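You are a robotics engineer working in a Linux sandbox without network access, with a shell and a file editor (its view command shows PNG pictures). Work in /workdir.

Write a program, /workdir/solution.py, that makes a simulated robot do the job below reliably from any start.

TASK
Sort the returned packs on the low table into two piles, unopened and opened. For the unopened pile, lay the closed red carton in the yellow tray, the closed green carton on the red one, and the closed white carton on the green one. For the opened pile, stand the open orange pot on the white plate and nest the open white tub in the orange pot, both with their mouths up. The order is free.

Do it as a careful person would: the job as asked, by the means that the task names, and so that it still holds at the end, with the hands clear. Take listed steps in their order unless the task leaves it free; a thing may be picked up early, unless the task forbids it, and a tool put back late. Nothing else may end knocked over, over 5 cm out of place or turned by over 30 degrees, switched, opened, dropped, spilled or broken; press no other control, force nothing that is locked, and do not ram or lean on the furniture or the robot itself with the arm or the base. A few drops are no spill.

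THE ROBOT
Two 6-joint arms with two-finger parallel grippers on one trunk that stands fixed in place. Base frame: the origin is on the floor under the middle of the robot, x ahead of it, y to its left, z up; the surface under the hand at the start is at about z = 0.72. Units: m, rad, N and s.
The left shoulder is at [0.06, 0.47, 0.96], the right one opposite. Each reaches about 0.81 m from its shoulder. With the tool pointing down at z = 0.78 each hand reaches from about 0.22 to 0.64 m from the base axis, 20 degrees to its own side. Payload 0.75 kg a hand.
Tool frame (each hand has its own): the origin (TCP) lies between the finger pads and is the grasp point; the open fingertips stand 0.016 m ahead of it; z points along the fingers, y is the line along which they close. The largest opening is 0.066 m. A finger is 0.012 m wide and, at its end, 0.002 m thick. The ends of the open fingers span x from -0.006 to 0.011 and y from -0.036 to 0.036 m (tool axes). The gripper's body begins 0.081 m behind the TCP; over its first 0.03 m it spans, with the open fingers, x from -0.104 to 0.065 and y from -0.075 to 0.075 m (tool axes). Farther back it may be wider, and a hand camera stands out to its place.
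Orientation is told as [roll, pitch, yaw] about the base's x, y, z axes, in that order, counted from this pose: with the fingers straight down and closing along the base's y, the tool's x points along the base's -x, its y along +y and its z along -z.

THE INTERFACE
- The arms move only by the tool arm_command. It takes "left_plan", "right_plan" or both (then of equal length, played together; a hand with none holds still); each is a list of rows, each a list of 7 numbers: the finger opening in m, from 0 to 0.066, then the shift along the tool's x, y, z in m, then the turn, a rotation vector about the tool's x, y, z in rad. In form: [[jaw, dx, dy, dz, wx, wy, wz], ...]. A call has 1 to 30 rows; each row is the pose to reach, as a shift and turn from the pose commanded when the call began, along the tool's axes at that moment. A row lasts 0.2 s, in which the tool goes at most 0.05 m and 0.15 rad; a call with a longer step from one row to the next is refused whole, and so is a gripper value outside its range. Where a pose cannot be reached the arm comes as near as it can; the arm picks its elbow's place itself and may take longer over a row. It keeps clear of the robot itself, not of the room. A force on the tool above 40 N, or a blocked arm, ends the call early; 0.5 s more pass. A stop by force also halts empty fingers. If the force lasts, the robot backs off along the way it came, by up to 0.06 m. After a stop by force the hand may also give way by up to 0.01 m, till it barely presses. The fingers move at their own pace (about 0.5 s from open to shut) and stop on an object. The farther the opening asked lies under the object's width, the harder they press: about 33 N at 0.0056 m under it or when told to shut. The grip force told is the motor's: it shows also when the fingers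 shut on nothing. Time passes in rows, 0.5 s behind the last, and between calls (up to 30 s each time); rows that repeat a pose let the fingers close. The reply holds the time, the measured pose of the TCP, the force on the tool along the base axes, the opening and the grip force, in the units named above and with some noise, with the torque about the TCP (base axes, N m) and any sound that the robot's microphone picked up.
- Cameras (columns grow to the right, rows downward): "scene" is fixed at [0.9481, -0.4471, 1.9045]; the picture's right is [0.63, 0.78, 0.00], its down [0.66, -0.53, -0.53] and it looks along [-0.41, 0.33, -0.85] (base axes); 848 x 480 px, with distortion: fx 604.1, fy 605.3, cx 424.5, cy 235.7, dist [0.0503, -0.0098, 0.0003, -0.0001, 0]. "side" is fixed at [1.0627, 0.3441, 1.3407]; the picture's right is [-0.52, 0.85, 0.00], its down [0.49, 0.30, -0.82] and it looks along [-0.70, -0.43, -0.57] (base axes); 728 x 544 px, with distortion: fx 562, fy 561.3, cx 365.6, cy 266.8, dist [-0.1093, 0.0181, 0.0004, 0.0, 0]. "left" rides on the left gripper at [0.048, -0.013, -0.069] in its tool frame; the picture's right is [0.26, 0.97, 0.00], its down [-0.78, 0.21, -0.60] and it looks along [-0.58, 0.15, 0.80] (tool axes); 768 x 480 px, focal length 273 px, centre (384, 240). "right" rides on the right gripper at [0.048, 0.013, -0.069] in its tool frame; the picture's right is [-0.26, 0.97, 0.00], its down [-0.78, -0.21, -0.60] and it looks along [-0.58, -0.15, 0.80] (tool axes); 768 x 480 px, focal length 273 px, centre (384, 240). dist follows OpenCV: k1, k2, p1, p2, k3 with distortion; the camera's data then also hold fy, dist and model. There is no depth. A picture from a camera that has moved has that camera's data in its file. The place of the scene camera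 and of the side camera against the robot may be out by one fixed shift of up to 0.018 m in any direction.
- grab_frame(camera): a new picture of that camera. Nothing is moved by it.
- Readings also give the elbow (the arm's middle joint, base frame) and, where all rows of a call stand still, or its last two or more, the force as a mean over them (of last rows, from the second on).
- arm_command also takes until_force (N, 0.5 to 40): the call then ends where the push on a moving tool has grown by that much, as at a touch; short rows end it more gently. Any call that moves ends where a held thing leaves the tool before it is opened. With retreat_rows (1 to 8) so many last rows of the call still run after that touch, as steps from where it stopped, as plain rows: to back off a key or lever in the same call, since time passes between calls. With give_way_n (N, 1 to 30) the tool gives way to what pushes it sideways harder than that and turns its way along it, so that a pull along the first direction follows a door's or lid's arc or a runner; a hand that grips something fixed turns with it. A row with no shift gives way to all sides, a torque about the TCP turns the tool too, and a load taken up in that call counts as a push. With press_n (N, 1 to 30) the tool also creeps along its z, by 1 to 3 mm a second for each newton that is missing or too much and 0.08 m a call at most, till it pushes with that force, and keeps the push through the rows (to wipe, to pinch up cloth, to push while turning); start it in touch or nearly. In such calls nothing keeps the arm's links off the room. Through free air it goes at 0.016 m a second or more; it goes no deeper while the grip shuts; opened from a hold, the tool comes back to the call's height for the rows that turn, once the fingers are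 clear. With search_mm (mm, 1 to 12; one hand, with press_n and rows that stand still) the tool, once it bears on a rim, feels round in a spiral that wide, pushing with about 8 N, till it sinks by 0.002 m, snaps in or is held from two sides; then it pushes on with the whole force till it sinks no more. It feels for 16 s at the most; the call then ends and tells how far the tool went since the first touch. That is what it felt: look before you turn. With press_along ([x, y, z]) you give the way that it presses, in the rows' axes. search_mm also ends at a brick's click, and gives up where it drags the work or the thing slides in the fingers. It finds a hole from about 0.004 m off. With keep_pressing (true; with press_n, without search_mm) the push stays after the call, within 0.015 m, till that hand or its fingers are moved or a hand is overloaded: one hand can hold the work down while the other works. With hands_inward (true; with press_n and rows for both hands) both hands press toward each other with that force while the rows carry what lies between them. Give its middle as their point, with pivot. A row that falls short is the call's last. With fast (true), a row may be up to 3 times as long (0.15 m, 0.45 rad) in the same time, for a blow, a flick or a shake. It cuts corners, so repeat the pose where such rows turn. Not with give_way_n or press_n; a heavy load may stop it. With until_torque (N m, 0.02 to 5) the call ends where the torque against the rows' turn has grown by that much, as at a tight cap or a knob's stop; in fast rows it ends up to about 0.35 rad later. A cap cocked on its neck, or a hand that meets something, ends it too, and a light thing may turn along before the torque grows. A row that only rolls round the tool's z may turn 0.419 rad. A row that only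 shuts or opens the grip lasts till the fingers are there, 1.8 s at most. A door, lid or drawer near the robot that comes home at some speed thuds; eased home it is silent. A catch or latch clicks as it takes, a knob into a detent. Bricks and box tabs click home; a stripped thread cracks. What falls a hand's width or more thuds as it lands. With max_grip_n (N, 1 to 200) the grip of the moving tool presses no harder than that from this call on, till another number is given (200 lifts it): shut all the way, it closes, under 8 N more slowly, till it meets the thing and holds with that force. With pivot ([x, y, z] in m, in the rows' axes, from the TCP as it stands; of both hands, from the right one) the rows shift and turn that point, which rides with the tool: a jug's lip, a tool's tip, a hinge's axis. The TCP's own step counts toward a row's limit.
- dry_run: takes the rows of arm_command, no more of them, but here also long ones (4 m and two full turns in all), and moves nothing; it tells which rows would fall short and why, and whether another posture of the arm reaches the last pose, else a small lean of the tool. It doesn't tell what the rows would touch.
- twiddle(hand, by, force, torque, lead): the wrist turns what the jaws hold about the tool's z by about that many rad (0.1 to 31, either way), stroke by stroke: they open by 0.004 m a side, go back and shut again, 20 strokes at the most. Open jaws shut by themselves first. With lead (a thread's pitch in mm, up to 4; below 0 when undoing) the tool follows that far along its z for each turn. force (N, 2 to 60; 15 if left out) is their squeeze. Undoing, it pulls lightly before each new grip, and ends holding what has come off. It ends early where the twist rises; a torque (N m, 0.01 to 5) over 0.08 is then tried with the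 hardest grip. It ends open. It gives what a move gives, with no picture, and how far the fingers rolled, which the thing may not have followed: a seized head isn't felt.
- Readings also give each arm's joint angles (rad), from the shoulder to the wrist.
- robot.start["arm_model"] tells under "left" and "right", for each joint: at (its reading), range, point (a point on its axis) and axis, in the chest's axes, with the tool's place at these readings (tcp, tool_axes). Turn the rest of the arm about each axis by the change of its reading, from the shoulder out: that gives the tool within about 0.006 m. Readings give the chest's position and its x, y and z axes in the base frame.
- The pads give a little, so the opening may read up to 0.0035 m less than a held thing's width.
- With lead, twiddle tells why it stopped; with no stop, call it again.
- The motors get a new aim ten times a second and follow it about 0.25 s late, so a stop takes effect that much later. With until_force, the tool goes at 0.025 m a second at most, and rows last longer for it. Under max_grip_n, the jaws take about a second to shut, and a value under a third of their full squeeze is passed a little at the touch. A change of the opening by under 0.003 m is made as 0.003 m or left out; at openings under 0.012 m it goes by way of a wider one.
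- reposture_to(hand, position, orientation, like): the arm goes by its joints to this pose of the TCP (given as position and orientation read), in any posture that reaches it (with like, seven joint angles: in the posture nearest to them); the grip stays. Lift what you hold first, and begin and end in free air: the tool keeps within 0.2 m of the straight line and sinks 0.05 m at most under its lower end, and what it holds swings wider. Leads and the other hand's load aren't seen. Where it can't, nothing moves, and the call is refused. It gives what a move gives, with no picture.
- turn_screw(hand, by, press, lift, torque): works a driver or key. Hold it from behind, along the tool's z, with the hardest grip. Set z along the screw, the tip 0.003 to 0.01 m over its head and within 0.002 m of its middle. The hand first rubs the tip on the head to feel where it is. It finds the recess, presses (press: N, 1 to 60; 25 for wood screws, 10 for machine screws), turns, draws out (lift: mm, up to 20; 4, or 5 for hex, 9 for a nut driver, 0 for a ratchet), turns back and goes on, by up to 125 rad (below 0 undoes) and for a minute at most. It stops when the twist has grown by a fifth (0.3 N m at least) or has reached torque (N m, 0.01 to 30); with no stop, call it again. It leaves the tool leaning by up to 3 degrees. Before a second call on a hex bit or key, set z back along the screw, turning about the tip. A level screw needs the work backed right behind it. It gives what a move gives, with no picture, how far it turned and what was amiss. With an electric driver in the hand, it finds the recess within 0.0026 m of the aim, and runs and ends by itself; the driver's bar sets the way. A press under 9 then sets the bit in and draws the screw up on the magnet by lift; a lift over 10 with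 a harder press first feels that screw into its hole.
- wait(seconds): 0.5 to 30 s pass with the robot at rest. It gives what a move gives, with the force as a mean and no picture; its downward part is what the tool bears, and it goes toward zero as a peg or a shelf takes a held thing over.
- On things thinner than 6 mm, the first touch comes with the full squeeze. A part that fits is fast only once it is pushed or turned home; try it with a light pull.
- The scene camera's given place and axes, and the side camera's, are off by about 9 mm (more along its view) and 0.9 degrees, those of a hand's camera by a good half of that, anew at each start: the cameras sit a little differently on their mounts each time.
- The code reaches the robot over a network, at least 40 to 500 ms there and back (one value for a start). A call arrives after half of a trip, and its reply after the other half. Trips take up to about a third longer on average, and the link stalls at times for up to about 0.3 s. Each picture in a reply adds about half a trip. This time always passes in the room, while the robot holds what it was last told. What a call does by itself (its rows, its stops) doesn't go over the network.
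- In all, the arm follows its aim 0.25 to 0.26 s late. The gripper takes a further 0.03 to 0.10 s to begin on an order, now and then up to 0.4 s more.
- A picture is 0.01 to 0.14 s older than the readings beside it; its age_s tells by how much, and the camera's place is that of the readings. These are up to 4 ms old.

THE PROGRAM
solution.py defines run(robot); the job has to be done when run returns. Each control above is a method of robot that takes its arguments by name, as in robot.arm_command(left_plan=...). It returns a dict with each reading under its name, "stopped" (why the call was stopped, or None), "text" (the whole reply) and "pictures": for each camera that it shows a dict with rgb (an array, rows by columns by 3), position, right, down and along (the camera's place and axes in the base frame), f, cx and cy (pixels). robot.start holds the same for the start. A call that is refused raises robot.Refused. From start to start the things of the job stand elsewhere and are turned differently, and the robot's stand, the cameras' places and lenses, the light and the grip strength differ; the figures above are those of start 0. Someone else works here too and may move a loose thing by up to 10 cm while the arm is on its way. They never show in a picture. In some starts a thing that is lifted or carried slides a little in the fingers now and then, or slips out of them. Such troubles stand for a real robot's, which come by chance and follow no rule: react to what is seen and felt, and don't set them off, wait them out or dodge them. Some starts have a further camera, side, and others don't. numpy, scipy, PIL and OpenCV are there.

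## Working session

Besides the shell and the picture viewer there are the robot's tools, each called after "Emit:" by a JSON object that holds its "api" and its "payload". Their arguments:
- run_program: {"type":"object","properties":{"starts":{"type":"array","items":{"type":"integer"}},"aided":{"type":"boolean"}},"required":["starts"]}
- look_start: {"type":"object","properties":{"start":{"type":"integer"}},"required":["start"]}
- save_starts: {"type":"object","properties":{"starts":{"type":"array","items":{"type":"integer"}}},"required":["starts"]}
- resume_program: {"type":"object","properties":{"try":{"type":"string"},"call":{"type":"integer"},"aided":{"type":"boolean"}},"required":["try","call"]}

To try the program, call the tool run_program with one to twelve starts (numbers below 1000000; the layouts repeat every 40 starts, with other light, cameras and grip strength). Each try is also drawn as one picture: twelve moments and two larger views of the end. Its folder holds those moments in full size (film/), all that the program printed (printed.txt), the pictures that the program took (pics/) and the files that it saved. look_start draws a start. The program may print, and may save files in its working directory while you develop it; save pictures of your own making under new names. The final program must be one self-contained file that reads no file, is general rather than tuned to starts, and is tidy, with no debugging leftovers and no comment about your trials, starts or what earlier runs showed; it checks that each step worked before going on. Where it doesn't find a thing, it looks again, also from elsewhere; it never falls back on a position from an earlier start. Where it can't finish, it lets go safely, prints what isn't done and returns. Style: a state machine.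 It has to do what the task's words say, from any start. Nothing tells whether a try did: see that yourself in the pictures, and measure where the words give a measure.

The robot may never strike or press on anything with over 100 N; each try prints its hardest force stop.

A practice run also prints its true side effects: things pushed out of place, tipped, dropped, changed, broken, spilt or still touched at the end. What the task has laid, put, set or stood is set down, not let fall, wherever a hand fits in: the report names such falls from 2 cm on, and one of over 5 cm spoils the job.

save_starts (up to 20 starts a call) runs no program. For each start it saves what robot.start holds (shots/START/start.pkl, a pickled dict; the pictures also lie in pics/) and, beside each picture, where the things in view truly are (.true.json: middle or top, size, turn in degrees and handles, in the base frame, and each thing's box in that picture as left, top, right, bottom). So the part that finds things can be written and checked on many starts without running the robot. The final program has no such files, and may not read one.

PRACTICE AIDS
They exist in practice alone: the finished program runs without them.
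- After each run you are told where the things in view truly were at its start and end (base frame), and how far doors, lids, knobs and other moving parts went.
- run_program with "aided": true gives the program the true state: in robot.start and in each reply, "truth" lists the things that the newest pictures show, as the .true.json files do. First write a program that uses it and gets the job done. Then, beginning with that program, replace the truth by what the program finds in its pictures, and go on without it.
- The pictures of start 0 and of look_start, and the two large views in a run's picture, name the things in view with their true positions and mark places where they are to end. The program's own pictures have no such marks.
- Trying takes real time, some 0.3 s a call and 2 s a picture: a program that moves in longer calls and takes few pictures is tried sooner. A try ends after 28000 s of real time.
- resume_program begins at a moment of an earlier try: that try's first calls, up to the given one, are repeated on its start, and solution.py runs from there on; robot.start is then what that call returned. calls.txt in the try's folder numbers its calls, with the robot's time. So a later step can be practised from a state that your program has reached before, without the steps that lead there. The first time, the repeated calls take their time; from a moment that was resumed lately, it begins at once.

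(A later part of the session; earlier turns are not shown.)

```bash
cd /workdir/dev && cat parts/2_view.py
```

```text
# ---------------------------------------------------------------------------------------------
# Pictures
# ---------------------------------------------------------------------------------------------

# Hue in degrees (zero, one, one, zero) and saturation (zero, one) of the coloured things.
COLOURS = {
    "red": ((-22, -12, 7, 13), (0.42, 0.58)),
    "pot": ((4, 11, 27, 33), (0.55, 0.72)),
    "tray": ((27, 33, 56, 64), (0.52, 0.68)),
    "green": ((88, 106, 155, 170), (0.30, 0.46)),
    "drill": ((-95, -80, -35, -22), (0.18, 0.30)),
}

# Corners of a finger in tool axes, y counted outward from its gripping face.
FINGER_EDGES = np.array([[[8.9, 0.0, 14.6], [-1.3, -0.1, 14.2]],
                         [[8.2, 2.1, 14.6], [15.7, 17.9, -22.0]],
                         [[-1.3, -0.1, 14.2], [-24.8, 6.4, -50.0]]]) / 1000
FINGER_PARTS = [np.r_[FINGER_EDGES.reshape(-1, 3), np.array(
                    [[23, 28, -41], [25, 28, -52], [22, 28, -62], [22, 0, -62], [24, 0, -45], [-25, 0, -62]]) / 1000],
                np.array(list(itertools.product((-25, 21), (-4, 42), (-62, -78)))) / 1000]


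def finger_points(points, side, gap):
    return (points + [0, gap / 2, 0]) * [1, side, 1]


def camera_pose(picture):
    axes = np.array([picture["right"], picture["down"], picture["along"]], float).T
    return make_pose(picture["position"], Rotation.from_matrix(axes).as_matrix())


def sample(image, pixels):
    """The image's values at a 2-D array of pixel places."""
    grid = np.ascontiguousarray(pixels, np.float32)
    return cv2.remap(image, grid, None, cv2.INTER_LINEAR, borderMode=cv2.BORDER_REPLICATE)


def behind(balls, points, eye):
    """Which of the points the balls hide from the eye."""
    rays, centres = points - eye, balls[:, :3] - eye
    along = np.clip(unit(rays) @ centres.T, 0, np.linalg.norm(rays, axis=1, keepdims=True))
    misses = np.linalg.norm(unit(rays)[:, None] * along[..., None] - centres, axis=-1)
    return (misses < balls[:, 3]).any(1)


class View:
    """A picture.  Its camera sits at mount on a carrier: the tool, or a point of the room."""

    def __init__(self, picture, carrier, mount, gap=None):
        self.rgb = np.asarray(picture["rgb"], np.float32)[..., :3]
        self.carrier, self.mount, self.gap = carrier, mount, gap
        self.focal = np.array([picture["f"], picture.get("fy", picture["f"])])
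        self.centre = np.array([picture["cx"], picture["cy"]]) - 0.5
        self.radial = np.asarray(picture.get("dist", (0.0, 0.0)))[:2]
        self.size = np.array(self.rgb.shape[1::-1])
        self.layers, self.balls = {}, np.zeros((0, 4))

    @property
    def pose(self):
        return self.carrier @ self.mount

    def pixels(self, local):
        """Where points given in the camera's axes show; those behind it land far outside."""
        flat = local[..., :2] / np.maximum(local[..., 2:], 1e-3)
        square = np.minimum((flat ** 2).sum(-1, keepdims=True), 1.5)
        flat = flat * (1 + self.radial[0] * square + self.radial[1] * square ** 2)
        return np.clip(flat * self.focal + self.centre, -2e4, 2e4)

    def project(self, points):
        return self.pixels(apply(inverse(self.pose), points))

    def on_level(self, pixels, z):
        """Where the rays of pixels meet the level z."""
        flat = (pixels - self.centre) / self.focal
        square = (flat ** 2).sum(-1, keepdims=True)
        flat = flat / (1 + self.radial[0] * square + self.radial[1] * square ** 2)
        pose = self.pose
        rays = np.c_[flat, np.ones(len(flat))] @ pose[:3, :3].T
        return pose[:3, 3] + rays * (z - pose[2, 3]) / np.minimum(rays[:, 2:], -1e-3)

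    def layer(self, key, make):
        if key not in self.layers:
            self.layers[key] = np.asarray(make(), np.float32)
        return self.layers[key]

    def tones(self, blur):
        """Brightness and two colour contrasts, on a scale where shade counts little."""
        def make():
            logs = np.log(cv2.GaussianBlur(self.rgb, (0, 0), blur) + 12)
            return cv2.transform(logs, np.array([[0.3, 0.5, 0.2], [1.5, -1.5, 0], [0.5, 0.5, -1]]))
        return self.layer(("tones", blur), make)

    def grain(self, blur):
        """The edges' directions (as doubled angles) and strength, smeared over blur pixels."""
        def sharp():
            dx, dy = (cv2.Sobel(self.tones(0.8), cv2.CV_32F, *order) / 8 for order in ((1, 0), (0, 1)))
            xx, yy, xy = (dx * dx).sum(2), (dy * dy).sum(2), (dx * dy).sum(2)
            return np.dstack([xx - yy, 2 * xy]) / (xx + yy + 0.06 ** 2)[..., None]
        return self.layer(("grain", blur), lambda: cv2.GaussianBlur(
            self.layer("grain", sharp), (0, 0), blur) * np.hypot(1, blur / 1.5))

    def likeness(self, name):
        """For each pixel, from 0 to 1, how well it has the thing's colour."""
        hue, saturation, value = cv2.split(self.layer("hsv", lambda: cv2.cvtColor(
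            cv2.GaussianBlur(self.rgb, (0, 0), 0.8) / 255, cv2.COLOR_RGB2HSV)))

        def coloured():
            (a, b, c, d), vivid = COLOURS[name]
            signed = np.where(hue > 220, hue - 360, hue)
            return (ramp(signed, a, b) * ramp(signed, d, c) * ramp(saturation, *vivid)
                    * ramp(value, 0.05, 0.12))

        def white():
            usual = np.median(value[::4, ::4][value[::4, ::4] > 0.15])
            return ramp(saturation, 0.40, 0.26) * ramp(value, 0.7 * usual, min(1.6 * usual, 0.95))

        if name == "finger":
            return self.layer(name, lambda: ramp(value, 0.36, 0.16) * ramp(saturation, 0.7, 0.4))
        return self.layer(name, coloured) if name in COLOURS else self.layer("white", white)

    def clear(self):
        """1 where the picture shows the room, 0 on the hand's own fingers and at the border."""
        def make():
            mask = np.zeros(self.rgb.shape[:2], np.uint8)
            mask[1:-1, 1:-1] = 1
            for side, part in itertools.product((-1, 1), FINGER_PARTS if self.gap is not None else ()):
                local = apply(inverse(self.mount), finger_points(part, side, self.gap))
                cv2.fillConvexPoly(mask, cv2.convexHull(self.pixels(local).astype(np.int32)), 0)
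            return cv2.erode(mask, np.ones((7, 7), np.uint8))
        return self.layer("clear", make)

    def shows(self, pixels):
        return sample(self.clear(), pixels) > 0.5


@dataclass
class Outline:
    """The edges of a thing as a view should show them."""
    points: np.ndarray
    pixels: np.ndarray
    normals: np.ndarray
    kinds: np.ndarray
    share: float


def projected_edges(view, points, directions, middle):
    """The pixels of edge points, and the edges' normals in the picture, pointing outward."""
    pixels = view.project(points)
    normals = unit(view.project(points + 1e-4 * directions) - pixels) @ [[0, 1], [-1, 0]]
    outward = view.project(points + 1e-3 * (points - middle)) - pixels
    return pixels, normals * np.where((normals * outward).sum(1, keepdims=True) < 0, -1, 1)


def in_sight(view, points, name, others):
    """Which points of the named thing the view shows."""
    eye = view.pose[:3, 3]
    seen = view.shows(view.project(points)[None])[0] & ~behind(view.balls, points, eye)
    for other in others:
        if other.name != name:
            seen &= ~other.hides(points, eye)
    return seen


def outline_of(view, thing, others):
    shape, pose = thing.shape, thing.pose
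    points, directions, kinds = shape.edges(apply(inverse(pose), view.pose[:3, 3]))
    points = apply(pose, points)
    pixels, normals = projected_edges(view, points, directions @ pose[:3, :3].T,
                                      apply(pose, [0, 0, 0.8 * shape.height]))
    seen = in_sight(view, points, thing.name, others)
    return Outline(points[seen], pixels[seen], normals[seen], kinds[seen], seen.mean())


def edge_evidence(view, name, outline, reach):
    """Offsets up to reach pixels along each normal, and how much each looks like the edge."""
    step = max(0.5, reach / 10)
    count = int(np.ceil(reach / step))
    offsets = np.arange(-count - 6, count + 7) * step
    places = outline.pixels[:, None] + offsets[:, None] * outline.normals[:, None]
    tones = sample(view.tones(0.8 if step < 1.2 else 1.6), places)
    likeness = sample(view.likeness(name), places)

    def at(values, shift):
        return values[:, 6 + shift:len(offsets) - 6 + shift]

    change = at(tones, -2) - at(tones, 2)
    contrast = np.linalg.norm(change, axis=-1)
    inner = np.maximum(at(likeness, -3), at(likeness, -6))
    outer = np.minimum(at(likeness, 3), at(likeness, 6))
    if name in COLOURS or name == "finger":
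        border = 0.25 * (1 - outer) + 0.75 * np.clip(inner - outer, 0, 1)
        crease = 0.15 + 0.6 * np.maximum(inner, outer)
    else:
        border = crease = np.where(change[..., 0] > 0, 0.55 + 0.45 * inner, 0.3)
    evidence = np.where(outline.kinds[:, None] == CREASE, crease, border)
    evidence = evidence * contrast ** 2 / (contrast ** 2 + 0.12 ** 2)
    visible = view.shows(places)
    return offsets[6:-6], evidence * at(visible, 0), contrast


def find_edges(view, name, outline, reach):
    """For each point, the offset in pixels to the likeliest edge nearby, and its weight."""
    offsets, evidence, contrast = edge_evidence(view, name, outline, reach)
    before, here, after = contrast[:, :-2], contrast[:, 1:-1], contrast[:, 2:]
    peaks = evidence[:, 1:-1] * ((here >= before) & (here > after))
    choice = peaks * np.sqrt(here) * np.exp(-0.5 * (offsets[1:-1] / (0.7 * reach)) ** 2)
    best = np.arange(len(choice)), choice.argmax(1)
    bend = np.minimum(before[best] - 2 * here[best] + after[best], -1e-6)
    fraction = np.clip(0.5 * (before[best] - after[best]) / bend, -0.5, 0.5)
    return offsets[1:-1][best[1]] + fraction * (offsets[1] - offsets[0]), peaks[best]


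def pixel_gradients(view, outline):
    """By how many pixels each edge moves along its normal for each metre that its point moves."""
    pose = view.pose
    local = apply(inverse(pose), outline.points)
    scaled = outline.normals * view.focal / local[:, 2:]
    return np.c_[scaled, -(scaled * local[:, :2]).sum(1) / local[:, 2]] @ pose[:3, :3].T


def twist_rows(gradients, points, origin):
    return np.c_[gradients, np.cross(points - origin, gradients)]


def edge_misfits(view, thing, others, reach):
    """Points of a thing's edges, how their offsets from the picture's edges grow as they move,
    these offsets and their weights; or None if too little of it shows."""
    outline = outline_of(view, thing, others)
    if len(outline.points) < 6:
        return None
    offsets, weights = find_edges(view, thing.name, outline, reach)
    gradients = pixel_gradients(view, outline)
    noise = np.hypot(reach / 4, 0.0005 * np.linalg.norm(gradients, axis=1))
    return (outline.points, gradients / noise[:, None], offsets / noise,
            weights * np.where(outline.kinds == OUTLINE, 0.25, 0.12))


def fit(view, things, priors, doubt, others, reaches):
    """Fit the view's carrier and the things together to the picture's edges.

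    priors are the poses known beforehand (the carrier's, then the things'), doubt is their joint
    covariance.  The others only hide things.  Leaves the view at the fitted pose; returns the
    fitted things and the new doubt.
    """
    states = [view.carrier] + [thing.pose for thing in things]
    normal = stiffness = np.linalg.inv(doubt)
    for reach in reaches:
        placed = [thing.at(state) for thing, state in zip(things, states[1:])]
        blocks = []
        for index, thing in enumerate(placed, 1):
            misfits = edge_misfits(view, thing, placed + others, reach)
            if misfits:
                points, gradients, offsets, weights = misfits
                rows = np.zeros((len(offsets), len(stiffness)))
                rows[:, :6] = -twist_rows(gradients, points, view.carrier[:3, 3])
                rows[:, 6 * index:6 * index + 6] = twist_rows(gradients, points, thing.pose[:3, 3])
                blocks.append((rows, offsets, weights))
        if not blocks:
            break
        drift = np.concatenate([difference(*pair) for pair in zip(states, priors)])
        change, normal = robust_step(*joined(blocks), stiffness, drift)
        states = [nudged(state, twist) for state, twist in zip(states, change.reshape(-1, 6))]
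        view.carrier = states[0]
    return [thing.at(state) for thing, state in zip(things, states[1:])], np.linalg.inv(normal)


def refine(views, thing, doubt, others, reaches):
    """Fit one thing to the edges in views whose own poses are taken as they are."""
    prior, stiffness = thing.pose, np.linalg.inv(doubt)
    for reach in reaches:
        misfits = list(filter(None, (edge_misfits(view, thing, others, reach) for view in views)))
        if misfits:
            points, gradients, offsets, weights = joined(misfits)
            change, _ = robust_step(twist_rows(gradients, points, thing.pose[:3, 3]), offsets, weights,
                                    stiffness, difference(thing.pose, prior))
            thing = thing.at(nudged(thing.pose, change))
    return thing


def robust_step(rows, offsets, weights, stiffness, drift):
    """A least-squares step with a prior, in which stray edges lose their say."""
    change = np.zeros(len(stiffness))
    for scale in (4.0, 2.5, 1.5, 1.2):
        trust = weights / (1 + ((offsets - rows @ change) / scale) ** 2) ** 1.5
        normal = rows.T @ (rows * trust[:, None]) + stiffness
        change = np.linalg.solve(normal, rows.T @ (trust * offsets) - stiffness @ drift)
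    return change, normal


def agreement(view, thing, others):
    """A thing's outline, and for each of its points how well the picture bears it out and its say."""
    outline = outline_of(view, thing, others)
    if len(outline.points) < 6:
        return None
    offsets, weights = find_edges(view, thing.name, outline, 3)
    slack = np.hypot(1.2, 0.0007 * np.linalg.norm(pixel_gradients(view, outline), axis=1))
    borne = ramp(weights, 0.03, 0.3) * np.exp(-0.5 * (offsets / slack) ** 2)
    return outline, borne, np.where(outline.kinds == OUTLINE, 1.0, 0.4)


def support(view, thing, others):
    """How well the picture bears out a thing's edges (0 to 1), and the share of them in view."""
    found = agreement(view, thing, others)
    return (np.average(found[1], weights=found[2]), found[0].share) if found else (0.0, 0.0)


def explained(view, thing, others):
    """How much edge a pose of a thing explains, less what it predicts in vain; no edge counts twice."""
    found = agreement(view, thing, others)
    if not found:
        return 0.0
    outline, borne, say = found
    size = 0.003 * np.linalg.norm(pixel_gradients(view, outline), axis=1).mean()
    crowd = np.exp(-0.5 * ((outline.pixels[:, None] - outline.pixels) ** 2).sum(-1) / size ** 2).sum(1)
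    return (say * (borne - 0.35) / crowd).sum()


@dataclass
class Label:
    """A picture of a carton's long side, a millimetre a pixel, and how many pixels each had in the view."""
    patch: np.ndarray
    sharpness: float

    def same_way_up(self, other):
        """Above 0 if the other label fits this one better as it is than upside down."""
        scores = [cv2.matchTemplate(self.patch, patch[2:-2, 2:-2], cv2.TM_CCOEFF_NORMED).max()
                  for patch in (other.patch, cv2.rotate(other.patch, cv2.ROTATE_180))]
        return (scores[0] - scores[1]) * max(*scores, 0.0) ** 2


def read_label(view, thing, others):
    """The label that a carton turns to a view, or None if that is hidden."""
    shape, middle = SHAPES[thing.name], thing.middle
    side = np.sign(apply(inverse(middle), view.pose[:3, 3])[1] or 1.0)
    along, up = np.meshgrid(*(np.arange(size / 2 - 0.002, 0.002 - size / 2, -0.001)
                              for size in (shape.length, shape.height)))
    points = apply(middle, np.dstack([side * along, np.full_like(up, side * shape.width / 2), up]))
    if in_sight(view, points[3::6, 3::6].reshape(-1, 3), thing.name, others).mean() < 0.92:
        return None
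    pixels = view.project(points)
    steps = np.array([np.diff(pixels, axis=axis).mean((0, 1)) for axis in (1, 0)])
    patch = sample(view.tones(0.5), pixels)
    return Label(patch - cv2.GaussianBlur(patch, (0, 0), 6), max(np.linalg.det(steps), 0) / np.linalg.norm(steps))


def calibrate_mount(shots, mount):
    """Find where a hand's camera truly sits from pictures of its fingers at several openings."""
    views = [(View(picture, np.eye(4), mount), gap) for picture, gap in shots]
    stiffness = np.linalg.inv(spread(0.004, 0.004, 0.007, 0.007))

    def descend(found, reaches):
        for reach in reaches:
            blocks = []
            for (view, gap), side in itertools.product(views, (-1, 1)):
                view.mount = found
                points, directions, kinds = joined(
                    [segment(*finger_points(ends, side, gap), OUTLINE, count)
                     for ends, count in zip(FINGER_EDGES, (8, 20, 20))])
                middle = finger_points(np.array([0.003, 0.004, -0.005]), side, gap)
                outline = Outline(points, *projected_edges(view, points, directions, middle), kinds, 1.0)
                rows = -twist_rows(pixel_gradients(view, outline), points, found[:3, 3])
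                blocks.append((rows, *find_edges(view, "finger", outline, reach)))
            rows, offsets, weights = joined(blocks)
            change, _ = robust_step(rows * 4 / reach, offsets * 4 / reach, 0.5 * weights,
                                    stiffness, difference(found, mount))
            found = nudged(found, change)
        return np.mean(weights * (np.abs(offsets) < 1)), found

    shifts = np.r_[np.zeros((1, 3)), 0.006 * np.eye(3), -0.006 * np.eye(3)]
    tries = [descend(shifted(mount, shift), (30, 20, 12, 6, 3, 2)) for shift in shifts]
    return max(tries, key=lambda attempt: attempt[0])[1]
```

```bash
cd /workdir/dev && cat parts/3_search.py parts/4_kin.py parts/5_arm.py
```

```text
# ---------------------------------------------------------------------------------------------
# Finding things
# ---------------------------------------------------------------------------------------------

WORKSPACE = np.array([[0.18, -0.62], [0.84, 0.62]])
SURE = 0.56


def grid(low, high, step):
    axes = [np.arange(a, b + 1e-9, step) for a, b in zip(low, high)]
    return np.stack(np.meshgrid(*axes, indexing="ij"), -1).reshape(-1, len(axes))


def core(shape):
    """Points well within a thing's outline, most of them on its top."""
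    top = np.r_[shape.top, (shape.top + np.roll(shape.top, 1, 0)) / 2][::1 + shape.is_round]
    return np.r_[top * [0.85, 0.85, 1], top * [0.55, 0.55, 1], top * [0.8, 0.8, 0.5]]


def colour_share(view, thing, others):
    """How much of what shows of the thing has its colour."""
    points = apply(thing.pose, core(thing.shape))
    pixels = view.project(points[in_sight(view, points, thing.name, others)])
    return sample(view.likeness(thing.name), pixels[None]).mean() if len(pixels) else 0.0


def attitudes(shape, tumbled):
    """Poses over the origin in which a thing may rest: as it is or, tumbled, on any face or edge."""
    count = 1 if shape.is_round else 15 if tumbled else int(np.pi * shape.radius / 0.009)
    yaws = np.array([upright(0, 0, 0, yaw) for yaw in np.arange(count) * np.pi / count])
    if not tumbled:
        return yaws
    poses = []
    for axis, eighths in itertools.product(range(3), (0, 1, 2, 3, 5, 6, 7)):
        pose = make_pose(rotation=turn([eighths * np.pi / 8, 0, 0]) @ np.roll(np.eye(3), axis, 0))
        pose = pose @ upright(0, 0, -shape.height / 2)
        poses.append(yaws @ lifted(pose, -apply(pose, shape.hull)[:, 2].min()))
    return np.concatenate(poses)


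def sweep(view, thing, others, places, poses):
    """Rough scores of the thing's outline in each of the poses, set at each of some neighbouring places."""
    middle, eye, shape = places.mean(0), view.pose[:3, 3], thing.shape
    shifts = (places - middle)[:, None]
    probes = (places[::7, None] + circle(6) * shape.radius).reshape(-1, 3)
    hiders = [other for other in others if other.hides(probes, eye).any()]
    scale = view.focal[0] / np.linalg.norm(middle + [0, 0, shape.height] - eye)
    grain = view.grain(1.5 * 2 ** np.clip(np.round(np.log2(0.002 * scale)), 0, 2))
    likeness, scores = view.likeness(thing.name), []
    for pose in make_pose(middle) @ poses:
        points, directions, kinds = shape.edges(apply(inverse(pose), eye))
        points, directions = apply(pose, points[::2]), directions[::2] @ pose[:3, :3].T
        _, normals = projected_edges(view, points, directions, apply(pose, [0, 0, 0.8 * shape.height]))
        pixels = view.project(points + shifts)
        seen = view.shows(pixels)
        for other in hiders:
            seen &= ~other.hides((points + shifts).reshape(-1, 3), eye).reshape(seen.shape)
        doubled = np.c_[normals[:, 0] ** 2 - normals[:, 1] ** 2, 2 * normals[:, 0] * normals[:, 1]]
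        edges = np.minimum((sample(grain, pixels) * doubled).sum(-1), 0.7)
        border = kinds[::2] != CREASE
        step = max(3.0, 0.006 * scale) * normals[border]
        inner, outer = (sample(likeness, pixels[:, border] + way * step) for way in (-1, 1))
        colour = np.where(seen[:, border], inner - outer, 0.1).mean(1)
        scores.append(np.where(seen, edges, 0.15).mean(1) + colour * (0.8 if thing.name in COLOURS else 0.3))
    return np.array(scores)


def likely_places(views, thing, others, z, area, height):
    """The free places at the level z over which, at the given height, the views show the thing's colour."""
    places = grid(*area, 0.006)
    places = np.c_[places, np.full(len(places), z)]
    slim = -thing.shape.outside(np.zeros(3))
    for other in others:
        if abs(other.pose[2, 3] - z) < 0.002:
            places = places[other.shape.outside(apply(inverse(other.pose), places)) > slim - 0.02]
    if not len(places):
        return places
    tint = 0.0
    for view in views:
        pixels = view.project(places[:, None] + circle(10) * 0.8 * slim + [0, 0, height])
        tint = tint + (sample(view.likeness(thing.name), pixels) * view.shows(pixels)).mean(1)
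    return places[tint > max(0.12, (0.25 if thing.name == "tub" else 0.5) * tint.max())]


def mean_support(reports):
    """The support that some views give together, from their pairs of support and visible share."""
    borne, shares = np.transpose(reports)
    return borne @ shares / max(shares.sum(), 1e-6)


def search(views, thing, others, z, area=WORKSPACE, lean=0.01, tumbled=False):
    """Look for a thing that rests at the level z.  Returns its support and the thing there, or None."""
    poses = attitudes(thing.shape, tumbled)
    places = likely_places(views, thing, others, z, area, 0.025 if tumbled else thing.shape.height)
    tiles, rough = np.floor((places[:, :2] - area[0]) / 0.09) @ [1, 100], []
    for tile in np.unique(tiles):
        here = places[tiles == tile]
        scores = np.mean([sweep(view, thing, others, here, poses) for view in views], axis=0)
        rough += [(row.max(), shifted(pose, here[row.argmax()])) for pose, row in zip(poses, scores)]
    doubt = spread(0.01, 0.005, 0.25, 0.25) if tumbled else spread(0.01, 0.004, lean, 0.1)
    best = (0.0, 0.0, None)
    for score, pose in sorted(rough, key=lambda entry: -entry[0])[:16 if tumbled else 5]:
        found = refine(views, lying(thing.name, thing.at(pose).middle), doubt, others, (10, 6, 4, 3, 2))
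        reports = [support(view, found, others) for view in views]
        borne = (mean_support(reports) * ramp(max(share for _, share in reports), 0.15, 0.4)
                 * ramp(max(colour_share(view, found, others) for view in views), 0.02, 0.12))
        if borne + score > best[0]:
            best = (borne + score, borne, lying(thing.name, found.middle))
    _, borne, found = best
    if borne < SURE:
        return None
    if tumbled and found.leans:
        return borne, found
    top = views[0].project(apply(found.pose, [[0, 0, found.shape.height]]))
    x, y, _ = views[0].on_level(top, z + found.shape.height)[0]
    return borne, found.at(upright(x, y, z, yaw_of(found.pose)))


def box_corners(box):
    x_from, x_to, half, z_from, z_to = box
    return np.array(list(itertools.product((x_from, x_to), (-half, half), (z_from, z_to))))


def drill_match(view, pose, corners):
    """The purple that the drill would cover at a pose, and all purple shown or expected."""
    purple = view.layer("purple", lambda: (view.likeness("drill") * view.clear())[::2, ::2])
    clear = view.layer("half clear", lambda: view.clear()[::2, ::2])
    local = apply(inverse(view.pose) @ pose, corners)
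    if local[..., 2].min() < 0.03:
        return 0.0, cv2.sumElems(purple)[0]
    mask, pixels = np.zeros(purple.shape, np.uint8), (view.pixels(local) * 4).astype(np.int32)
    for index in np.argsort(-np.linalg.norm(local.mean(1), axis=1)):
        cv2.fillConvexPoly(mask, cv2.convexHull(pixels[index]), int(index < len(DRILL_PURPLE)), shift=3)
    both, shown = (cv2.mean(layer, mask)[0] * cv2.countNonZero(mask) for layer in (purple, clear))
    return both, cv2.sumElems(purple)[0] + 0.7 * (shown - both)


def find_drill(views, before=None):
    """The pose at which the drill best explains the purple in the views, or None."""
    corners = np.array([box_corners(box) for box in DRILL_PURPLE + DRILL_BLACK])
    middles = corners.mean(1, keepdims=True)
    probes = (middles + 0.6 * (corners - middles))[:len(DRILL_PURPLE)].reshape(-1, 3)
    places = grid(WORKSPACE[0] - 0.05, WORKSPACE[1] + 0.05, 0.015)
    shifts = np.c_[places, np.full(len(places), TABLE_Z)][:, None]

    def misfit(place):
        pose = upright(*place[:2], TABLE_Z, place[2])
        both, either = np.transpose([drill_match(view, pose, corners) for view in views])
        return 1 - (both / np.sqrt(either + 100)).sum() / (either / np.sqrt(either + 100) + 1).sum()

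    def refined(seed):
        simplex = seed + np.r_[np.zeros((1, 3)), np.diag([0.012, 0.012, 0.2])]
        return minimize(misfit, seed, method="Nelder-Mead", options={"initial_simplex": simplex, "maxfev": 70})

    seeds = []
    for yaw in np.arange(12) * np.pi / 6:
        scores = 0.0
        for view in views:
            pixels = view.project(apply(upright(0, 0, 0, yaw), probes) + shifts)
            scores = scores + (sample(view.likeness("drill"), pixels) * view.shows(pixels)).mean(1)
        seeds.append(np.r_[places[scores.argmax()], yaw])
    seeds = sorted(seeds, key=misfit)
    seeds = seeds[:5] if before is None else seeds[:2] + [np.r_[before[:2, 3], yaw_of(before)]]
    results = sorted(map(refined, seeds), key=lambda result: result.fun)
    place = results[0].x
    reversed_place = place + [-0.04 * np.cos(place[2]), -0.04 * np.sin(place[2]), np.pi]
    best = min(refined(place), refined(reversed_place), key=lambda result: result.fun)
    return upright(*best.x[:2], TABLE_Z, best.x[2]) if best.fun < 0.75 else None


# ---------------------------------------------------------------------------------------------
# The arms' geometry
# ---------------------------------------------------------------------------------------------

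TOOL_DOWN = np.diag([-1.0, 1.0, -1.0])


def about(axis, angles):
    """Rotation matrices about the x, y or z axis (0, 1, 2)."""
    i, j = (axis + 1) % 3, (axis + 2) % 3
    matrices = np.tile(np.eye(3), (len(angles), 1, 1))
    matrices[:, i, i] = matrices[:, j, j] = np.cos(angles)
    matrices[:, j, i], matrices[:, i, j] = np.sin(angles), -np.sin(angles)
    return matrices


class Kinematics:
    """One arm.  Its six joint angles are counted as the right arm's are, for either arm."""

    def __init__(self, hand, start):
        model = start["arm_model"][hand]
        points = np.array(model["point"]) + start["chest position"]
        self.shoulder = points[1]
        self.upper = np.linalg.norm(points[3] - points[1])
        self.fore = np.linalg.norm(points[5] - points[3])
        self.hand = np.linalg.norm(np.array(model["tcp"]) - model["point"][5])
        self.crank = np.arccos((points[3] - points[1])[2] / self.upper) - model["at"][1]
        self.limits = np.array(model["range"])[[0, 1, 3, 4, 5, 6]]

    def solve(self, poses):
        """The joint angles for some tool poses, and how far the wrist is from the shoulder."""
        wrist = poses[:, :3, 3] - self.hand * poses[:, :3, 2] - self.shoulder
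        stretch = np.linalg.norm(wrist, axis=1)
        bearing = np.arctan2(wrist[:, 1], wrist[:, 0])
        slope = np.arccos(wrist[:, 2] / stretch)

        def corner(near, far):
            return np.arccos(np.clip((stretch ** 2 + near ** 2 - far ** 2) / (2 * stretch * near), -1, 1))

        lift = slope - corner(self.upper, self.fore) - self.crank
        fore = slope + corner(self.fore, self.upper)
        rest = (about(2, bearing) @ about(1, fore)).transpose(0, 2, 1) @ poses[:, :3, :3]
        return np.c_[bearing, lift, fore - lift, np.arctan2(rest[:, 1, 2], rest[:, 0, 2]),
                     np.arccos(np.clip(rest[:, 2, 2], -1, 1)),
                     np.arctan2(rest[:, 2, 1], -rest[:, 2, 0])], stretch

    def chain(self, joints):
        """The elbows and the tool poses for some sets of joint angles."""
        base = about(2, joints[:, 0])
        fore = base @ about(1, joints[:, 1] + joints[:, 2])
        elbows = self.shoulder + self.upper * (base @ about(1, joints[:, 1] + self.crank))[:, :, 2]
        poses = np.tile(np.eye(4), (len(joints), 1, 1))
        poses[:, :3, :3] = fore @ about(2, joints[:, 3]) @ about(1, joints[:, 4]) @ about(2, joints[:, 5])
        poses[:, :3, 3] = elbows + self.fore * fore[:, :, 2] + self.hand * poses[:, :3, 2]
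        return elbows, poses

    def joints(self, pose):
        return self.solve(pose[None])[0][0]

    def pose(self, joints):
        return self.chain(joints[None])[1][0]

    def overhang(self, joints):
        """How far out from the shoulder's upright axis the wrist is."""
        return self.upper * np.sin(joints[1] + self.crank) + self.fore * np.sin(joints[1] + joints[2])

    def jacobian(self, joints):
        poses = self.chain(np.r_[joints[None], joints + 1e-4 * np.eye(6)])[1]
        return np.array([difference(pose, poses[0]) for pose in poses[1:]]).T / 1e-4

    def strain(self, joints, stretch):
        """0 for an easy posture, and over 1 for one that the arm can't be trusted to hold."""
        room = np.minimum(joints - self.limits[:, 0], self.limits[:, 1] - joints)
        cramp = (1.25 - room / [0.5, 0.16, 0.5, 0.5, 0.5, 0.5]).max(1)
        return np.max([(stretch - 0.50) / 0.092, (0.26 - stretch) / 0.08, cramp,
                       (0.65 - joints[:, 4]) / 0.42, (np.abs(joints[:, 3]) - 1.3) / 1.0,
                       np.zeros(len(joints))], axis=0)


# ---------------------------------------------------------------------------------------------
# Moving an arm
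# ---------------------------------------------------------------------------------------------

# Half the angle by which each joint's command has to swing back before the joint follows.
PLAY = np.array([0.002, 0.020, 0.006, 0.002, 0.003, 0.002])
# By how much each joint sags for each metre that the wrist reaches out.
SAG = np.array([0.0, 0.08, 0.0, 0.0, 0.0, 0.0])

# Balls (x, y, z, radius) that cover a finger, y counted outward from its face, and the hand's body.
FINGER_BALLS = np.array([
    [7, 0, 12, 3], [9, 3, 2, 4], [10, 7, -8, 5], [12, 12, -19, 5], [16, 17, -30, 6], [18, 22, -41, 6],
    [19, 23, -53, 7], [15, 30, -67, 9], [0, 0, 12, 3], [-3, 3, 2, 4], [-6, 7, -9, 5], [-11, 12, -22, 6],
    [-15, 18, -36, 8], [-18, 21, -51, 9], [-16, 30, -67, 9], [0, 12, -28, 9], [0, 19, -50, 12]]) / 1000
BODY_BALLS = np.array([[0, -48, -86, 27], [0, -18, -90, 29], [0, 18, -90, 29], [0, 48, -86, 27],
                       [54, -14, -77, 14], [54, 14, -77, 14], [-46, 0, -118, 24], [-86, -8, -116, 31],
                       [-86, 8, -116, 31], [0, 0, -122, 37], [0, 0, -162, 38]]) / 1000

# Balls along the links, from their outer ends: share of the length, and radius.
FOREARM_BALLS = np.c_[np.linspace(0, 1, 11), np.array([38, 36, 34, 33, 27, 25, 25, 25, 27, 30, 34]) / 1000]
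UPPER_ARM_BALLS = np.c_[np.linspace(0.12, 1, 7), np.full(7, 0.038)]


class Trouble(Exception):
    """A step didn't go as it should."""


def line(start, end, count):
    """Poses along the straight way from start (left out) to end."""
    twist = difference(end, start)
    shares, poses = np.arange(1, count + 1)[:, None] / count, np.tile(start, (count, 1, 1))
    poses[:, :3, 3] += shares * twist[:3]
    poses[:, :3, :3] = turn(shares * twist[3:]) @ start[:3, :3]
    return poses


def steps_between(start, end, shift, angle):
    twist = difference(end, start)
    return int(max(np.linalg.norm(twist[:3]) / shift, np.linalg.norm(twist[3:]) / angle)) + 1


class Arm:
    """An arm, steered in true poses: it allows for the error of its readings and for friction.

    The error is linear in a vector that the cameras keep up to date (see Map): offsets of the
    joints, turns about the wrist's axes, a twist of the tool, and a part that holds only nearby.
    """
    ERROR_SPREAD = np.r_[[0.004] * 5, 0.06, 0.04, [0.003] * 3, 0.01, 0.01, 0.06, [0.002] * 3, [0.008] * 3]

    def __init__(self, robot, hand):
        self.robot, self.hand = robot, hand
        self.kinematics = Kinematics(hand, robot.start)
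        self.error = np.zeros(len(self.ERROR_SPREAD))
        self.way = np.zeros(6)
        self.note(robot.start)
        self.aim, self.jaw, self.squeeze = self.reading, JAW_OPEN, 200
        self.nominal_mount = inverse(self.reading) @ camera_pose(self.picture())
        self.mount = self.nominal_mount

    def note(self, reply):
        angles = Rotation.from_euler("xyz", reply[f"{self.hand}_orientation"])
        self.reading = make_pose(reply[f"{self.hand}_position"], angles.as_matrix() @ TOOL_DOWN)
        self.gap, self.force = reply[f"{self.hand}_finger_gap"], np.array(reply[f"{self.hand}_ft_force"])

    def picture(self):
        return self.robot.grab_frame(camera=self.hand)["pictures"][self.hand]

    def error_rows(self, reading):
        """The twist from read to true pose for each unit of the error vector."""
        jacobian = self.kinematics.jacobian(self.kinematics.joints(reading))
        wrist = jacobian[:, 3:5] * np.repeat([0, 1], 3)[:, None]
        return np.c_[jacobian[:, :5], wrist, np.kron(np.eye(2), reading[:3, :3]), np.eye(6)]

    @property
    def pose(self):
        return nudged(self.reading, self.error_rows(self.reading) @ self.error)

    @property
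    def lead(self):
        """By how much each joint's command is ahead of its reading."""
        return self.kinematics.joints(self.aim) - self.kinematics.joints(self.reading)

    def as_read(self, poses):
        """What the arm will read at these true poses."""
        offset = inverse(self.pose) @ self.reading
        return poses @ offset

    def reading_at(self, pose):
        return nudged(pose, -self.error_rows(self.as_read(pose)) @ self.error)

    def balls(self, poses, gap, load=None):
        """For each pose, the balls that cover the load, the fingers, the hand and the arm."""
        own = [np.c_[finger_points(FINGER_BALLS[:, :3], side, gap), FINGER_BALLS[:, 3]] for side in (-1, 1)]
        own = np.concatenate(([load] if load is not None else []) + own + [BODY_BALLS])
        centres = apply(poses, own[:, :3])
        kinematics, readings = self.kinematics, self.as_read(poses)
        wrists = readings[:, None, :3, 3] - kinematics.hand * readings[:, None, :3, 2]
        elbows = kinematics.chain(kinematics.solve(readings)[0])[0][:, None]
        centres = np.concatenate([centres, wrists + FOREARM_BALLS[:, :1] * (elbows - wrists),
                                  elbows + UPPER_ARM_BALLS[:, :1] * (kinematics.shoulder - elbows)], axis=1)
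        return centres, np.r_[own[:, 3], FOREARM_BALLS[:, 1], UPPER_ARM_BALLS[:, 1]]

    def strain(self, poses):
        return self.kinematics.strain(*self.kinematics.solve(self.as_read(poses)))

    @property
    def bulk(self):
        """The balls that cover the arm as it stands."""
        centres, radii = self.balls(self.pose[None], self.gap)
        return np.c_[centres[0], radii]

    def send(self, aims):
        """Command a run of poses, in as many calls as it takes.

        Returns False if the arm was stopped while nearly straight, where its friction reads as a force.
        """
        for first in range(0, len(aims), 30):
            chunk = aims[first:first + 30]
            rows = [[float(v) for v in (self.jaw, *step[:3, 3], *turn_vector(step[:3, :3]))]
                    for step in inverse(self.aim) @ chunk]
            reply = self.robot.arm_command(**{f"{self.hand}_plan": rows}, max_grip_n=self.squeeze)
            self.note(reply)
            self.aim = chunk[-1]
            if reply["stopped"] or "short" in reply["text"]:
                self.aim, self.way = self.reading, np.zeros(6)
                if "force" in (reply["stopped"] or "") and self.kinematics.solve(self.aim[None])[1][0] > 0.555:
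                    return False
                raise Trouble(f"the {self.hand} arm stopped: {reply['stopped'] or 'out of reach'}")
        return True

    def insist(self, attempt):
        if not any(attempt() for _ in range(4)):
            raise Trouble(f"the {self.hand} arm is stopped by force again and again")

    def head_for(self, pose, pace):
        """Command a straight move to a true pose, at most pace metres a row."""
        kinematics, target = self.kinematics, self.reading_at(pose)
        dense = line(self.reading, target, steps_between(self.reading, target, pace, min(0.11, 6 * pace)))
        way, turned, commands = self.way, kinematics.joints(self.reading), []
        lead = self.lead + SAG * kinematics.overhang(turned)
        for row in kinematics.solve(dense)[0]:
            moving = np.abs(row - turned) > 0.0015
            way = np.where(moving, np.sign(row - turned), way)
            turned = np.where(moving, row, turned)
            commands.append(row + lead + PLAY * (way - self.way) - SAG * kinematics.overhang(row))
        aims, last = [], self.aim
        for aim in kinematics.chain(np.array(commands))[1]:
            aims += list(line(last, aim, steps_between(last, aim, 0.048, 0.14)))
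            last = aim
        self.way = way
        return self.send(np.array(aims + [last]))

    def follow(self, pose, pace=0.012):
        self.insist(lambda: self.head_for(pose, pace))

    def rise_to(self, pose, pace):
        """Go to a pose, and on upward as long as the tool hangs below it."""
        for _ in range(3):
            self.follow(pose, pace)
            if self.pose[2, 3] > pose[2, 3] - 0.005:
                break

    def settle(self, pose, within):
        """Go to a pose and correct what is left over."""
        for _ in range(4):
            self.follow(pose)
            left = difference(pose, self.pose)
            if max(np.linalg.norm(left[:3]), 0.08 * np.linalg.norm(left[3:])) < within:
                break

    def feel_to(self, pose, heading, step=0.005):
        """Go along a heading to a pose, in short steps.  Returns how far before it the tool ended.

        A tool that is held up stays where it is, but stops pressing.
        """
        def ahead(target):
            return (target[:3, 3] - self.pose[:3, 3]) @ heading

        kinematics, lag, distance = self.kinematics, 0.0, max(ahead(pose), 0.0)
        backs = np.linspace(distance, 0.0, int(distance / step) + 2)[1:]
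        for back in np.r_[backs, 0.0, 0.0]:
            target = shifted(pose, -back * heading)
            if lag < 0.003:
                free_lead, free_way = self.lead, self.way
            self.head_for(target, step)
            lag = max(0.0, 0.6 * lag + ahead(target))
            if lag > (0.010 if -self.force @ heading > 8.5 else 0.025) or not back and ahead(pose) < 0.004:
                break
        if lag > 0.005:
            eased = kinematics.pose(kinematics.joints(self.reading) + free_lead)
            self.way = free_way
            self.send(line(self.aim, eased, 3))
        return ahead(pose)

    def set_jaw(self, jaw, squeeze=200):
        self.jaw, self.squeeze = jaw, squeeze
        self.insist(lambda: self.send(np.array([self.aim] * 3)))
```

```bash
cd /workdir/dev && cat parts/6_map.py
```

```text
# ---------------------------------------------------------------------------------------------
# What is known of the room: one Kalman filter over the things, the cameras and the arms' errors
# ---------------------------------------------------------------------------------------------

LOOSE = spread(0.03, 0.0005, 0.002, 0.15)
SET_DOWN = spread(0.004, 0.001, 0.005, 0.06)
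TUMBLED = spread(0.005, 0.004, 0.08, 0.08)
GRIPPED = spread(0.003, 0.003, 0.05, 0.05)
CREEP = spread(0.0005, 1e-5, 1e-5, 0.006)

# How a held thing may have shifted: by twists about the grip point in the tool's axes, and downward.
SLIPS = np.array([np.zeros(6)] + [size * np.eye(6)[axis] for axis, sizes in (
    (0, (-0.009, 0.009)), (2, (-0.009, 0.009)), (3, (-0.12, 0.12)), (4, (-0.45, -0.2, 0.2, 0.45)),
    (5, (-0.2, 0.2))) for size in sizes])
SLIDES = (-0.014, -0.007, 0.007, 0.014, 0.021, 0.028)


def area_around(pose, reach):
    return np.array([pose[:2, 3] - reach, pose[:2, 3] + reach])


def verdict(reports):
    """Whether pairs of support and visible share bear a thing out; None if they don't tell."""
    if any(share > 0.2 and borne > SURE for borne, share in reports):
        return True
    return False if any(share > 0.3 and borne < 0.4 for borne, share in reports) else None


@dataclass
class Match:
    """A fit of things to a view, and what the filter can learn from it."""
    merit: float
    seen: dict
    things: list
    carrier: np.ndarray
    rows: np.ndarray
    drift: np.ndarray
    doubt: np.ndarray


class Map:
    def __init__(self, robot, arms):
        self.robot, self.arms = robot, arms
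        fixed = [name for name in robot.start["pictures"] if name not in HANDS]
        self.cameras = {name: camera_pose(robot.start["pictures"][name]) for name in fixed}
        doubts = {hand: np.diag(Arm.ERROR_SPREAD ** 2) for hand in HANDS}
        doubts.update({name: spread(0.011, 0.011, 0.01, 0.01) for name in fixed})
        doubts.update({name: LOOSE for name in SHAPES})
        ends = np.cumsum([len(doubt) for doubt in doubts.values()])
        self.slots = {key: np.arange(end - len(doubts[key]), end) for key, end in zip(doubts, ends)}
        self.doubt = block_diag(*doubts.values())
        self.looked_from = {hand: arms[hand].reading for hand in HANDS}
        self.things, self.lost, self.drill = {}, {}, []
        self.held = self.holder = None
        self.ground, self.views, self.drill_pose = [], {}, None
        self.labels, self.votes = {}, dict.fromkeys(CARTONS, 1.0)

    def standing(self, but=()):
        return [thing for name, thing in self.things.items() if name not in but]

    def rests_on(self, name, base):
        """Whether a thing is on or in another, however far from its middle."""
        if name == base or name not in self.things or base not in self.things:
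            return False
        thing, under = self.things[name], self.things[base]
        place = apply(inverse(under.pose), thing.pose[:3, 3])
        return abs(place[2] - under.shape.seat) < 0.009 and under.shape.outside(place) < 0

    def reset(self, key, doubt):
        slot = self.slots[key]
        self.doubt[slot, :] = self.doubt[:, slot] = 0
        self.doubt[np.ix_(slot, slot)] = doubt

    def loosen(self, key, doubt):
        slot = self.slots[key][-len(doubt):]
        self.doubt[np.ix_(slot, slot)] += doubt

    def put(self, thing, doubt):
        self.things[thing.name] = thing
        if thing.pose[2, 3] < TABLE_Z + 0.002:
            self.ground += list(apply(thing.pose, thing.shape.foot)[:, :2])
        self.lost.pop(thing.name, None)
        self.reset(thing.name, doubt)

    def lose(self, name):
        if name in self.things:
            self.lost[name] = self.things.pop(name)
            self.votes[name] = 0.0

    def take(self, name, arm):
        thing = self.things.pop(name)
        self.held, self.holder = thing.at(inverse(arm.pose) @ thing.pose), arm
        self.reset(name, GRIPPED)
        self.loosen(arm.hand, spread(0.001, 0.002, 0.01, 0.005))

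    def base_under(self, pose):
        """The thing on which another would come to rest from this pose; None for the table."""
        bases = [base for base in self.standing() if base.seat < pose[2, 3] + 0.015
                 and base.shape.outside(apply(inverse(base.pose), pose[:3, 3])) < 0]
        return max(bases, key=lambda base: base.seat, default=None)

    def headroom(self, thing):
        """By how much a thing has to rise to be clear of the table and of the things that it is over."""
        hull = apply(thing.pose, thing.shape.hull)
        tops = [other.pose[2, 3] + other.shape.height for other in self.standing(but=(thing.name,))
                if other.shape.outside(apply(inverse(other.pose), hull)).min() < 0]
        return max(tops, default=TABLE_Z) + 0.012 - thing.bottom

    @property
    def carried(self):
        """The held thing at its place in the room."""
        return self.held.at(self.holder.pose @ self.held.pose)

    def let_go(self):
        """Put the held thing back on the map.  The pot goes where the tub in it has pushed it."""
        thing = lying(self.held.name, self.carried.middle)
        base = self.base_under(thing.pose)
        self.loosen(self.holder.hand, spread(0.001, 0.002, 0.01, 0.005))
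        self.held = self.holder = None
        pose = upright(*thing.pose[:2, 3], base.seat if base else TABLE_Z, yaw_of(thing.pose))
        self.put(thing.at(pose), SET_DOWN)
        if base and base.name == "pot":
            self.put(base.at(upright(*pose[:2, 3], base.pose[2, 3])), SET_DOWN)

    def view(self, camera):
        """A new picture, at the pose that the filter expects."""
        picture = self.robot.grab_frame(camera=camera)["pictures"][camera]
        if camera in HANDS:
            arm = self.arms[camera]
            arm.reading = camera_pose(picture) @ inverse(arm.nominal_mount)
        for hand in HANDS:
            self.age_error(hand, 0.04 if hand == camera else 0.0)
        if camera in HANDS:
            view = View(picture, arm.pose, arm.mount, arm.gap)
        else:
            self.loosen(camera, spread(0.001, 0.001, 0.001, 0.001))
            view = View(picture, self.cameras[camera], np.eye(4))
        view.balls = np.concatenate([self.arms[hand].bulk for hand in HANDS if hand != camera])
        self.views[camera] = view
        return view

    def age_error(self, hand, least):
        """Forget the part of an arm's error that held only where the arm was before."""
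        arm, nearby = self.arms[hand], self.slots[hand][-6:]
        moved = difference(arm.reading, self.looked_from[hand])
        self.looked_from[hand] = arm.reading
        kept = np.exp(-least - np.linalg.norm(moved[:3]) / 0.3 - np.linalg.norm(moved[3:]) / 1.5)
        arm.error[-6:] *= kept
        self.doubt[nearby, :] *= kept
        self.doubt[:, nearby] *= kept
        self.loosen(hand, np.diag(Arm.ERROR_SPREAD[-6:] ** 2) * (1 - kept ** 2))

    def placed(self):
        """All known things at their places in the room, the held one included."""
        return self.standing() + ([self.carried] if self.held else [])

    def rows_of(self, key):
        """How the pose in the room of a camera's carrier or of a thing hangs on the filter's state."""
        rows = np.zeros((6, len(self.doubt)))
        if key in HANDS:
            rows[:, self.slots[key]] = self.arms[key].error_rows(self.arms[key].reading)
        elif self.held and key == self.held.name:
            axes = self.holder.pose[:3, :3]
            rows = self.rows_of(self.holder.hand)
            rows[:3] += np.cross(rows[3:].T, axes @ self.held.pose[:3, 3]).T
            rows[:, self.slots[key]] = np.kron(np.eye(2), axes)
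        else:
            rows[:, self.slots[key]] = np.eye(6)
        return rows

    def match(self, camera, view, starts=()):
        """Fit the known things to a view and learn from those that the picture bears out.

        starts are things as a search found them in this view.  Returns, for each thing that
        should show, its support and the share of its edges in view.
        """
        known, expected = {thing.name: thing for thing in self.placed()}, view.carrier
        for name in known:
            self.loosen(name, CREEP if name in self.things else GRIPPED * (0.5 if camera == self.holder.hand else 0.02))
        hiders = list(known.values()) + self.drill
        names = [name for name in known if outline_of(view, known[name], hiders).share > 0.12]
        begin = {**known, **{thing.name: thing for thing in starts}}

        def attempt(names, things, reaches):
            rows = np.concatenate([self.rows_of(key) for key in [camera] + names])
            priors, before = [expected] + [known[name].pose for name in names], rows @ self.doubt @ rows.T
            others = [thing for thing in hiders if thing.name not in names]
            things, after = fit(view, things, priors, before, others, reaches)
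            seen = {thing.name: support(view, thing, things + others) for thing in things}
            drift = np.concatenate([difference(*pair) for pair in
                                    zip([view.carrier] + [thing.pose for thing in things], priors)])
            merit = (sum(max(explained(view, thing, things + others), 0) for thing in things)
                     - 0.05 * drift @ np.linalg.solve(before, drift))
            return Match(merit, seen, things, view.carrier, rows, drift, after)

        results = []
        for reaches in ((8, 6, 4, 3, 2), (18, 12, 8, 5, 3, 2), (32, 22, 14, 8, 5, 3, 2)):
            view.carrier = expected
            results.append(attempt(names, [begin[name] for name in names], reaches))
        first = final = max(results, key=lambda result: result.merit)
        good = [thing for thing in first.things if first.seen[thing.name][0] > SURE - 0.08]
        if len(good) < len(names):
            view.carrier = first.carrier if good else expected
            final = attempt([thing.name for thing in good], good, (6, 4, 3, 2))
        view.carrier = final.carrier
        self.learn(final.rows, final.drift, final.doubt)
        for thing in final.things:
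            if thing.name in CARTONS and thing.name in self.things:
                self.heed_label(self.things[thing.name], read_label(view, thing, hiders))
        return {**first.seen, **final.seen}

    def heed_label(self, thing, label):
        """Tell a carton's top from its bottom by its label, and keep the sharpest picture of that."""
        name, known = thing.name, self.labels.get(thing.name)
        if label is None:
            return
        if known:
            self.votes[name] = min(self.votes[name] + known.same_way_up(label), 1.0)
        if self.votes[name] < -0.03:
            thing.axes, self.votes[name] = thing.axes * FLIPPED, -self.votes[name]
        elif self.votes[name] == 1.0 and (known is None or label.sharpness > known.sharpness):
            self.labels[name] = label

    def learn(self, rows, drift, doubt):
        """Carry what a fit found over to all that the filter holds."""
        before = rows @ self.doubt @ rows.T
        gain = np.linalg.solve(before, rows @ self.doubt).T
        change = gain @ drift
        self.doubt -= gain @ (before - doubt) @ gain.T
        self.doubt = (self.doubt + self.doubt.T) / 2
        for hand, arm in self.arms.items():
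            arm.error += change[self.slots[hand]]
        for name, pose in self.cameras.items():
            self.cameras[name] = nudged(pose, change[self.slots[name]])
        for thing in self.standing() + [self.held] * bool(self.held):
            thing.pose = nudged(thing.pose, change[self.slots[thing.name]])

    def look(self, camera):
        return self.match(camera, self.view(camera))

    def find_again(self, name, views):
        """Search views for a lost thing: near where it was and then all over, as it lay and then tumbled."""
        others, last = self.placed() + self.drill, self.lost[name]
        near = [(TABLE_Z, np.clip(area_around(last.pose, 0.16), *WORKSPACE))]
        if name not in ("tray", "plate"):
            near += [(base.seat, area_around(base.pose, base.shape.radius))
                     for base in self.standing() if apart(base.pose, last.pose) < 0.25]
        results = []
        for levels, tumbled in itertools.product((near, [(TABLE_Z, WORKSPACE)]), (False, True)[:1 + (name in CARTONS)]):
            results += filter(None, [search(views, last, others, z, area, tumbled=tumbled) for z, area in levels])
            if any(borne > 0.72 for borne, _ in results):
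                break
        if results:
            found = max(results, key=lambda result: result[0])[1]
            if found.axes[2, 2] < 0:
                found.axes = found.axes * FLIPPED
            self.put(found, TUMBLED if found.leans else LOOSE)

    def scan(self, camera, afresh=False):
        """Take a picture, check the known things in it and search it for those not yet seen.

        With afresh, the known things are searched for as well, for a camera not yet tied in.
        """
        view, starts = self.view(camera), []
        for thing in self.standing() if afresh else ():
            found = search([view], thing, starts, thing.pose[2, 3], area_around(thing.pose, 0.11), lean=0.06)
            if found:
                twist = (yaw_of(found[1].pose) - yaw_of(thing.pose) + np.pi / 2) % np.pi - np.pi / 2
                yaw = yaw_of(thing.pose) + (0 if thing.shape.is_round else twist)
                starts.append(thing.at(upright(*found[1].pose[:3, 3], yaw)))
        seen = self.match(camera, view, starts)
        return self.match(camera, view) if self.seek(view) else seen

    def regain(self, hand):
        """Tie a hand's camera in anew, when it doesn't see what the other cameras see."""
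        self.reset(hand, np.diag(Arm.ERROR_SPREAD ** 2))
        return self.scan(hand, afresh=True)

    def missing(self):
        return [name for name in SHAPES if name not in [thing.name for thing in self.placed()]]

    def seek(self, view):
        """Search a view for the things not yet seen.  Returns whether it showed any."""
        missing = self.missing()
        for name in missing:
            if name not in self.lost:
                thing = Thing(name, SHAPES[name], np.eye(4))
                found = search([view], thing, self.placed() + self.drill, TABLE_Z, lean=0.03)
                if found:
                    self.put(found[1], LOOSE)
        return self.missing() != missing

    def review(self):
        """Check all things with all cameras, and search for those that aren't where they were."""
        cameras = (*self.cameras, *HANDS)
        reports = [self.look(camera) for camera in cameras]
        seen = {name: [report[name] for report in reports if name in report] for name in self.things}
        verdicts = {name: verdict(seen[name]) for name in seen}
        for camera, report in zip(cameras, reports):
            own = [verdict([report[name]]) for name in report if verdicts.get(name)]
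            if camera in HANDS and own.count(False) > 1 + 2 * own.count(True):
                self.regain(camera)
        doubted = [name for name in seen if any(share > 0.3 for _, share in seen[name])
                   and mean_support(seen[name]) < SURE - 0.04
                   and (name == "tray" or not any(verdicts[top] and self.rests_on(top, name) for top in verdicts))]
        for name in doubted:
            self.lose(name)
        missing, views = self.missing(), [self.views[camera] for camera in cameras]
        for name in sorted(self.lost, key=lambda name: (name not in doubted, list(SHAPES).index(name))):
            self.find_again(name, views)
            if name in self.lost and verdicts.get(name):
                self.put(self.lost[name], SET_DOWN)
        for view in views:
            self.seek(view)
        if self.missing() != missing:
            for camera, view in zip(cameras, views):
                self.match(camera, view)

    def find_drill(self, views):
        pose = find_drill(views, self.drill_pose)
        if pose is not None:
            self.drill_pose, self.drill = pose, drill_parts(pose)

    def refit_held(self):
        """Find how the held thing sits in the fingers, even if it has slid.  Returns its support."""
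        held, hand = self.held, self.holder.hand
        view = self.view(hand)
        tool = view.carrier

        def attempt(slip, reaches):
            pose = tool @ nudged(make_pose(GRIP_POINT), slip) @ make_pose(-GRIP_POINT) @ held.pose
            thing = refine([view], held.at(pose), spread(0.004, 0.004, 0.1, 0.1), [], reaches)
            slid = np.linalg.norm(apply(thing.pose - tool @ held.pose, held.shape.hull), axis=1).max()
            return explained(view, thing, []) - 150 * slid, thing

        slides = np.outer(SLIDES, np.r_[DOWN @ tool[:3, :3], 0, 0, 0])
        results = ([attempt(slip, (32, 20, 12, 7, 4, 2)) for slip in np.r_[SLIPS, slides]]
                   + [attempt(slip, (12, 7, 4, 2)) for slip in slides] + [attempt(SLIPS[0], (5, 4, 3, 2))])
        merit, thing = max(results, key=lambda result: result[0])
        if merit > 0:
            held.pose = inverse(tool) @ thing.pose
            self.reset(held.name, GRIPPED)
        return self.match(hand, view).get(held.name, (0.0, 0.0))[0]
```

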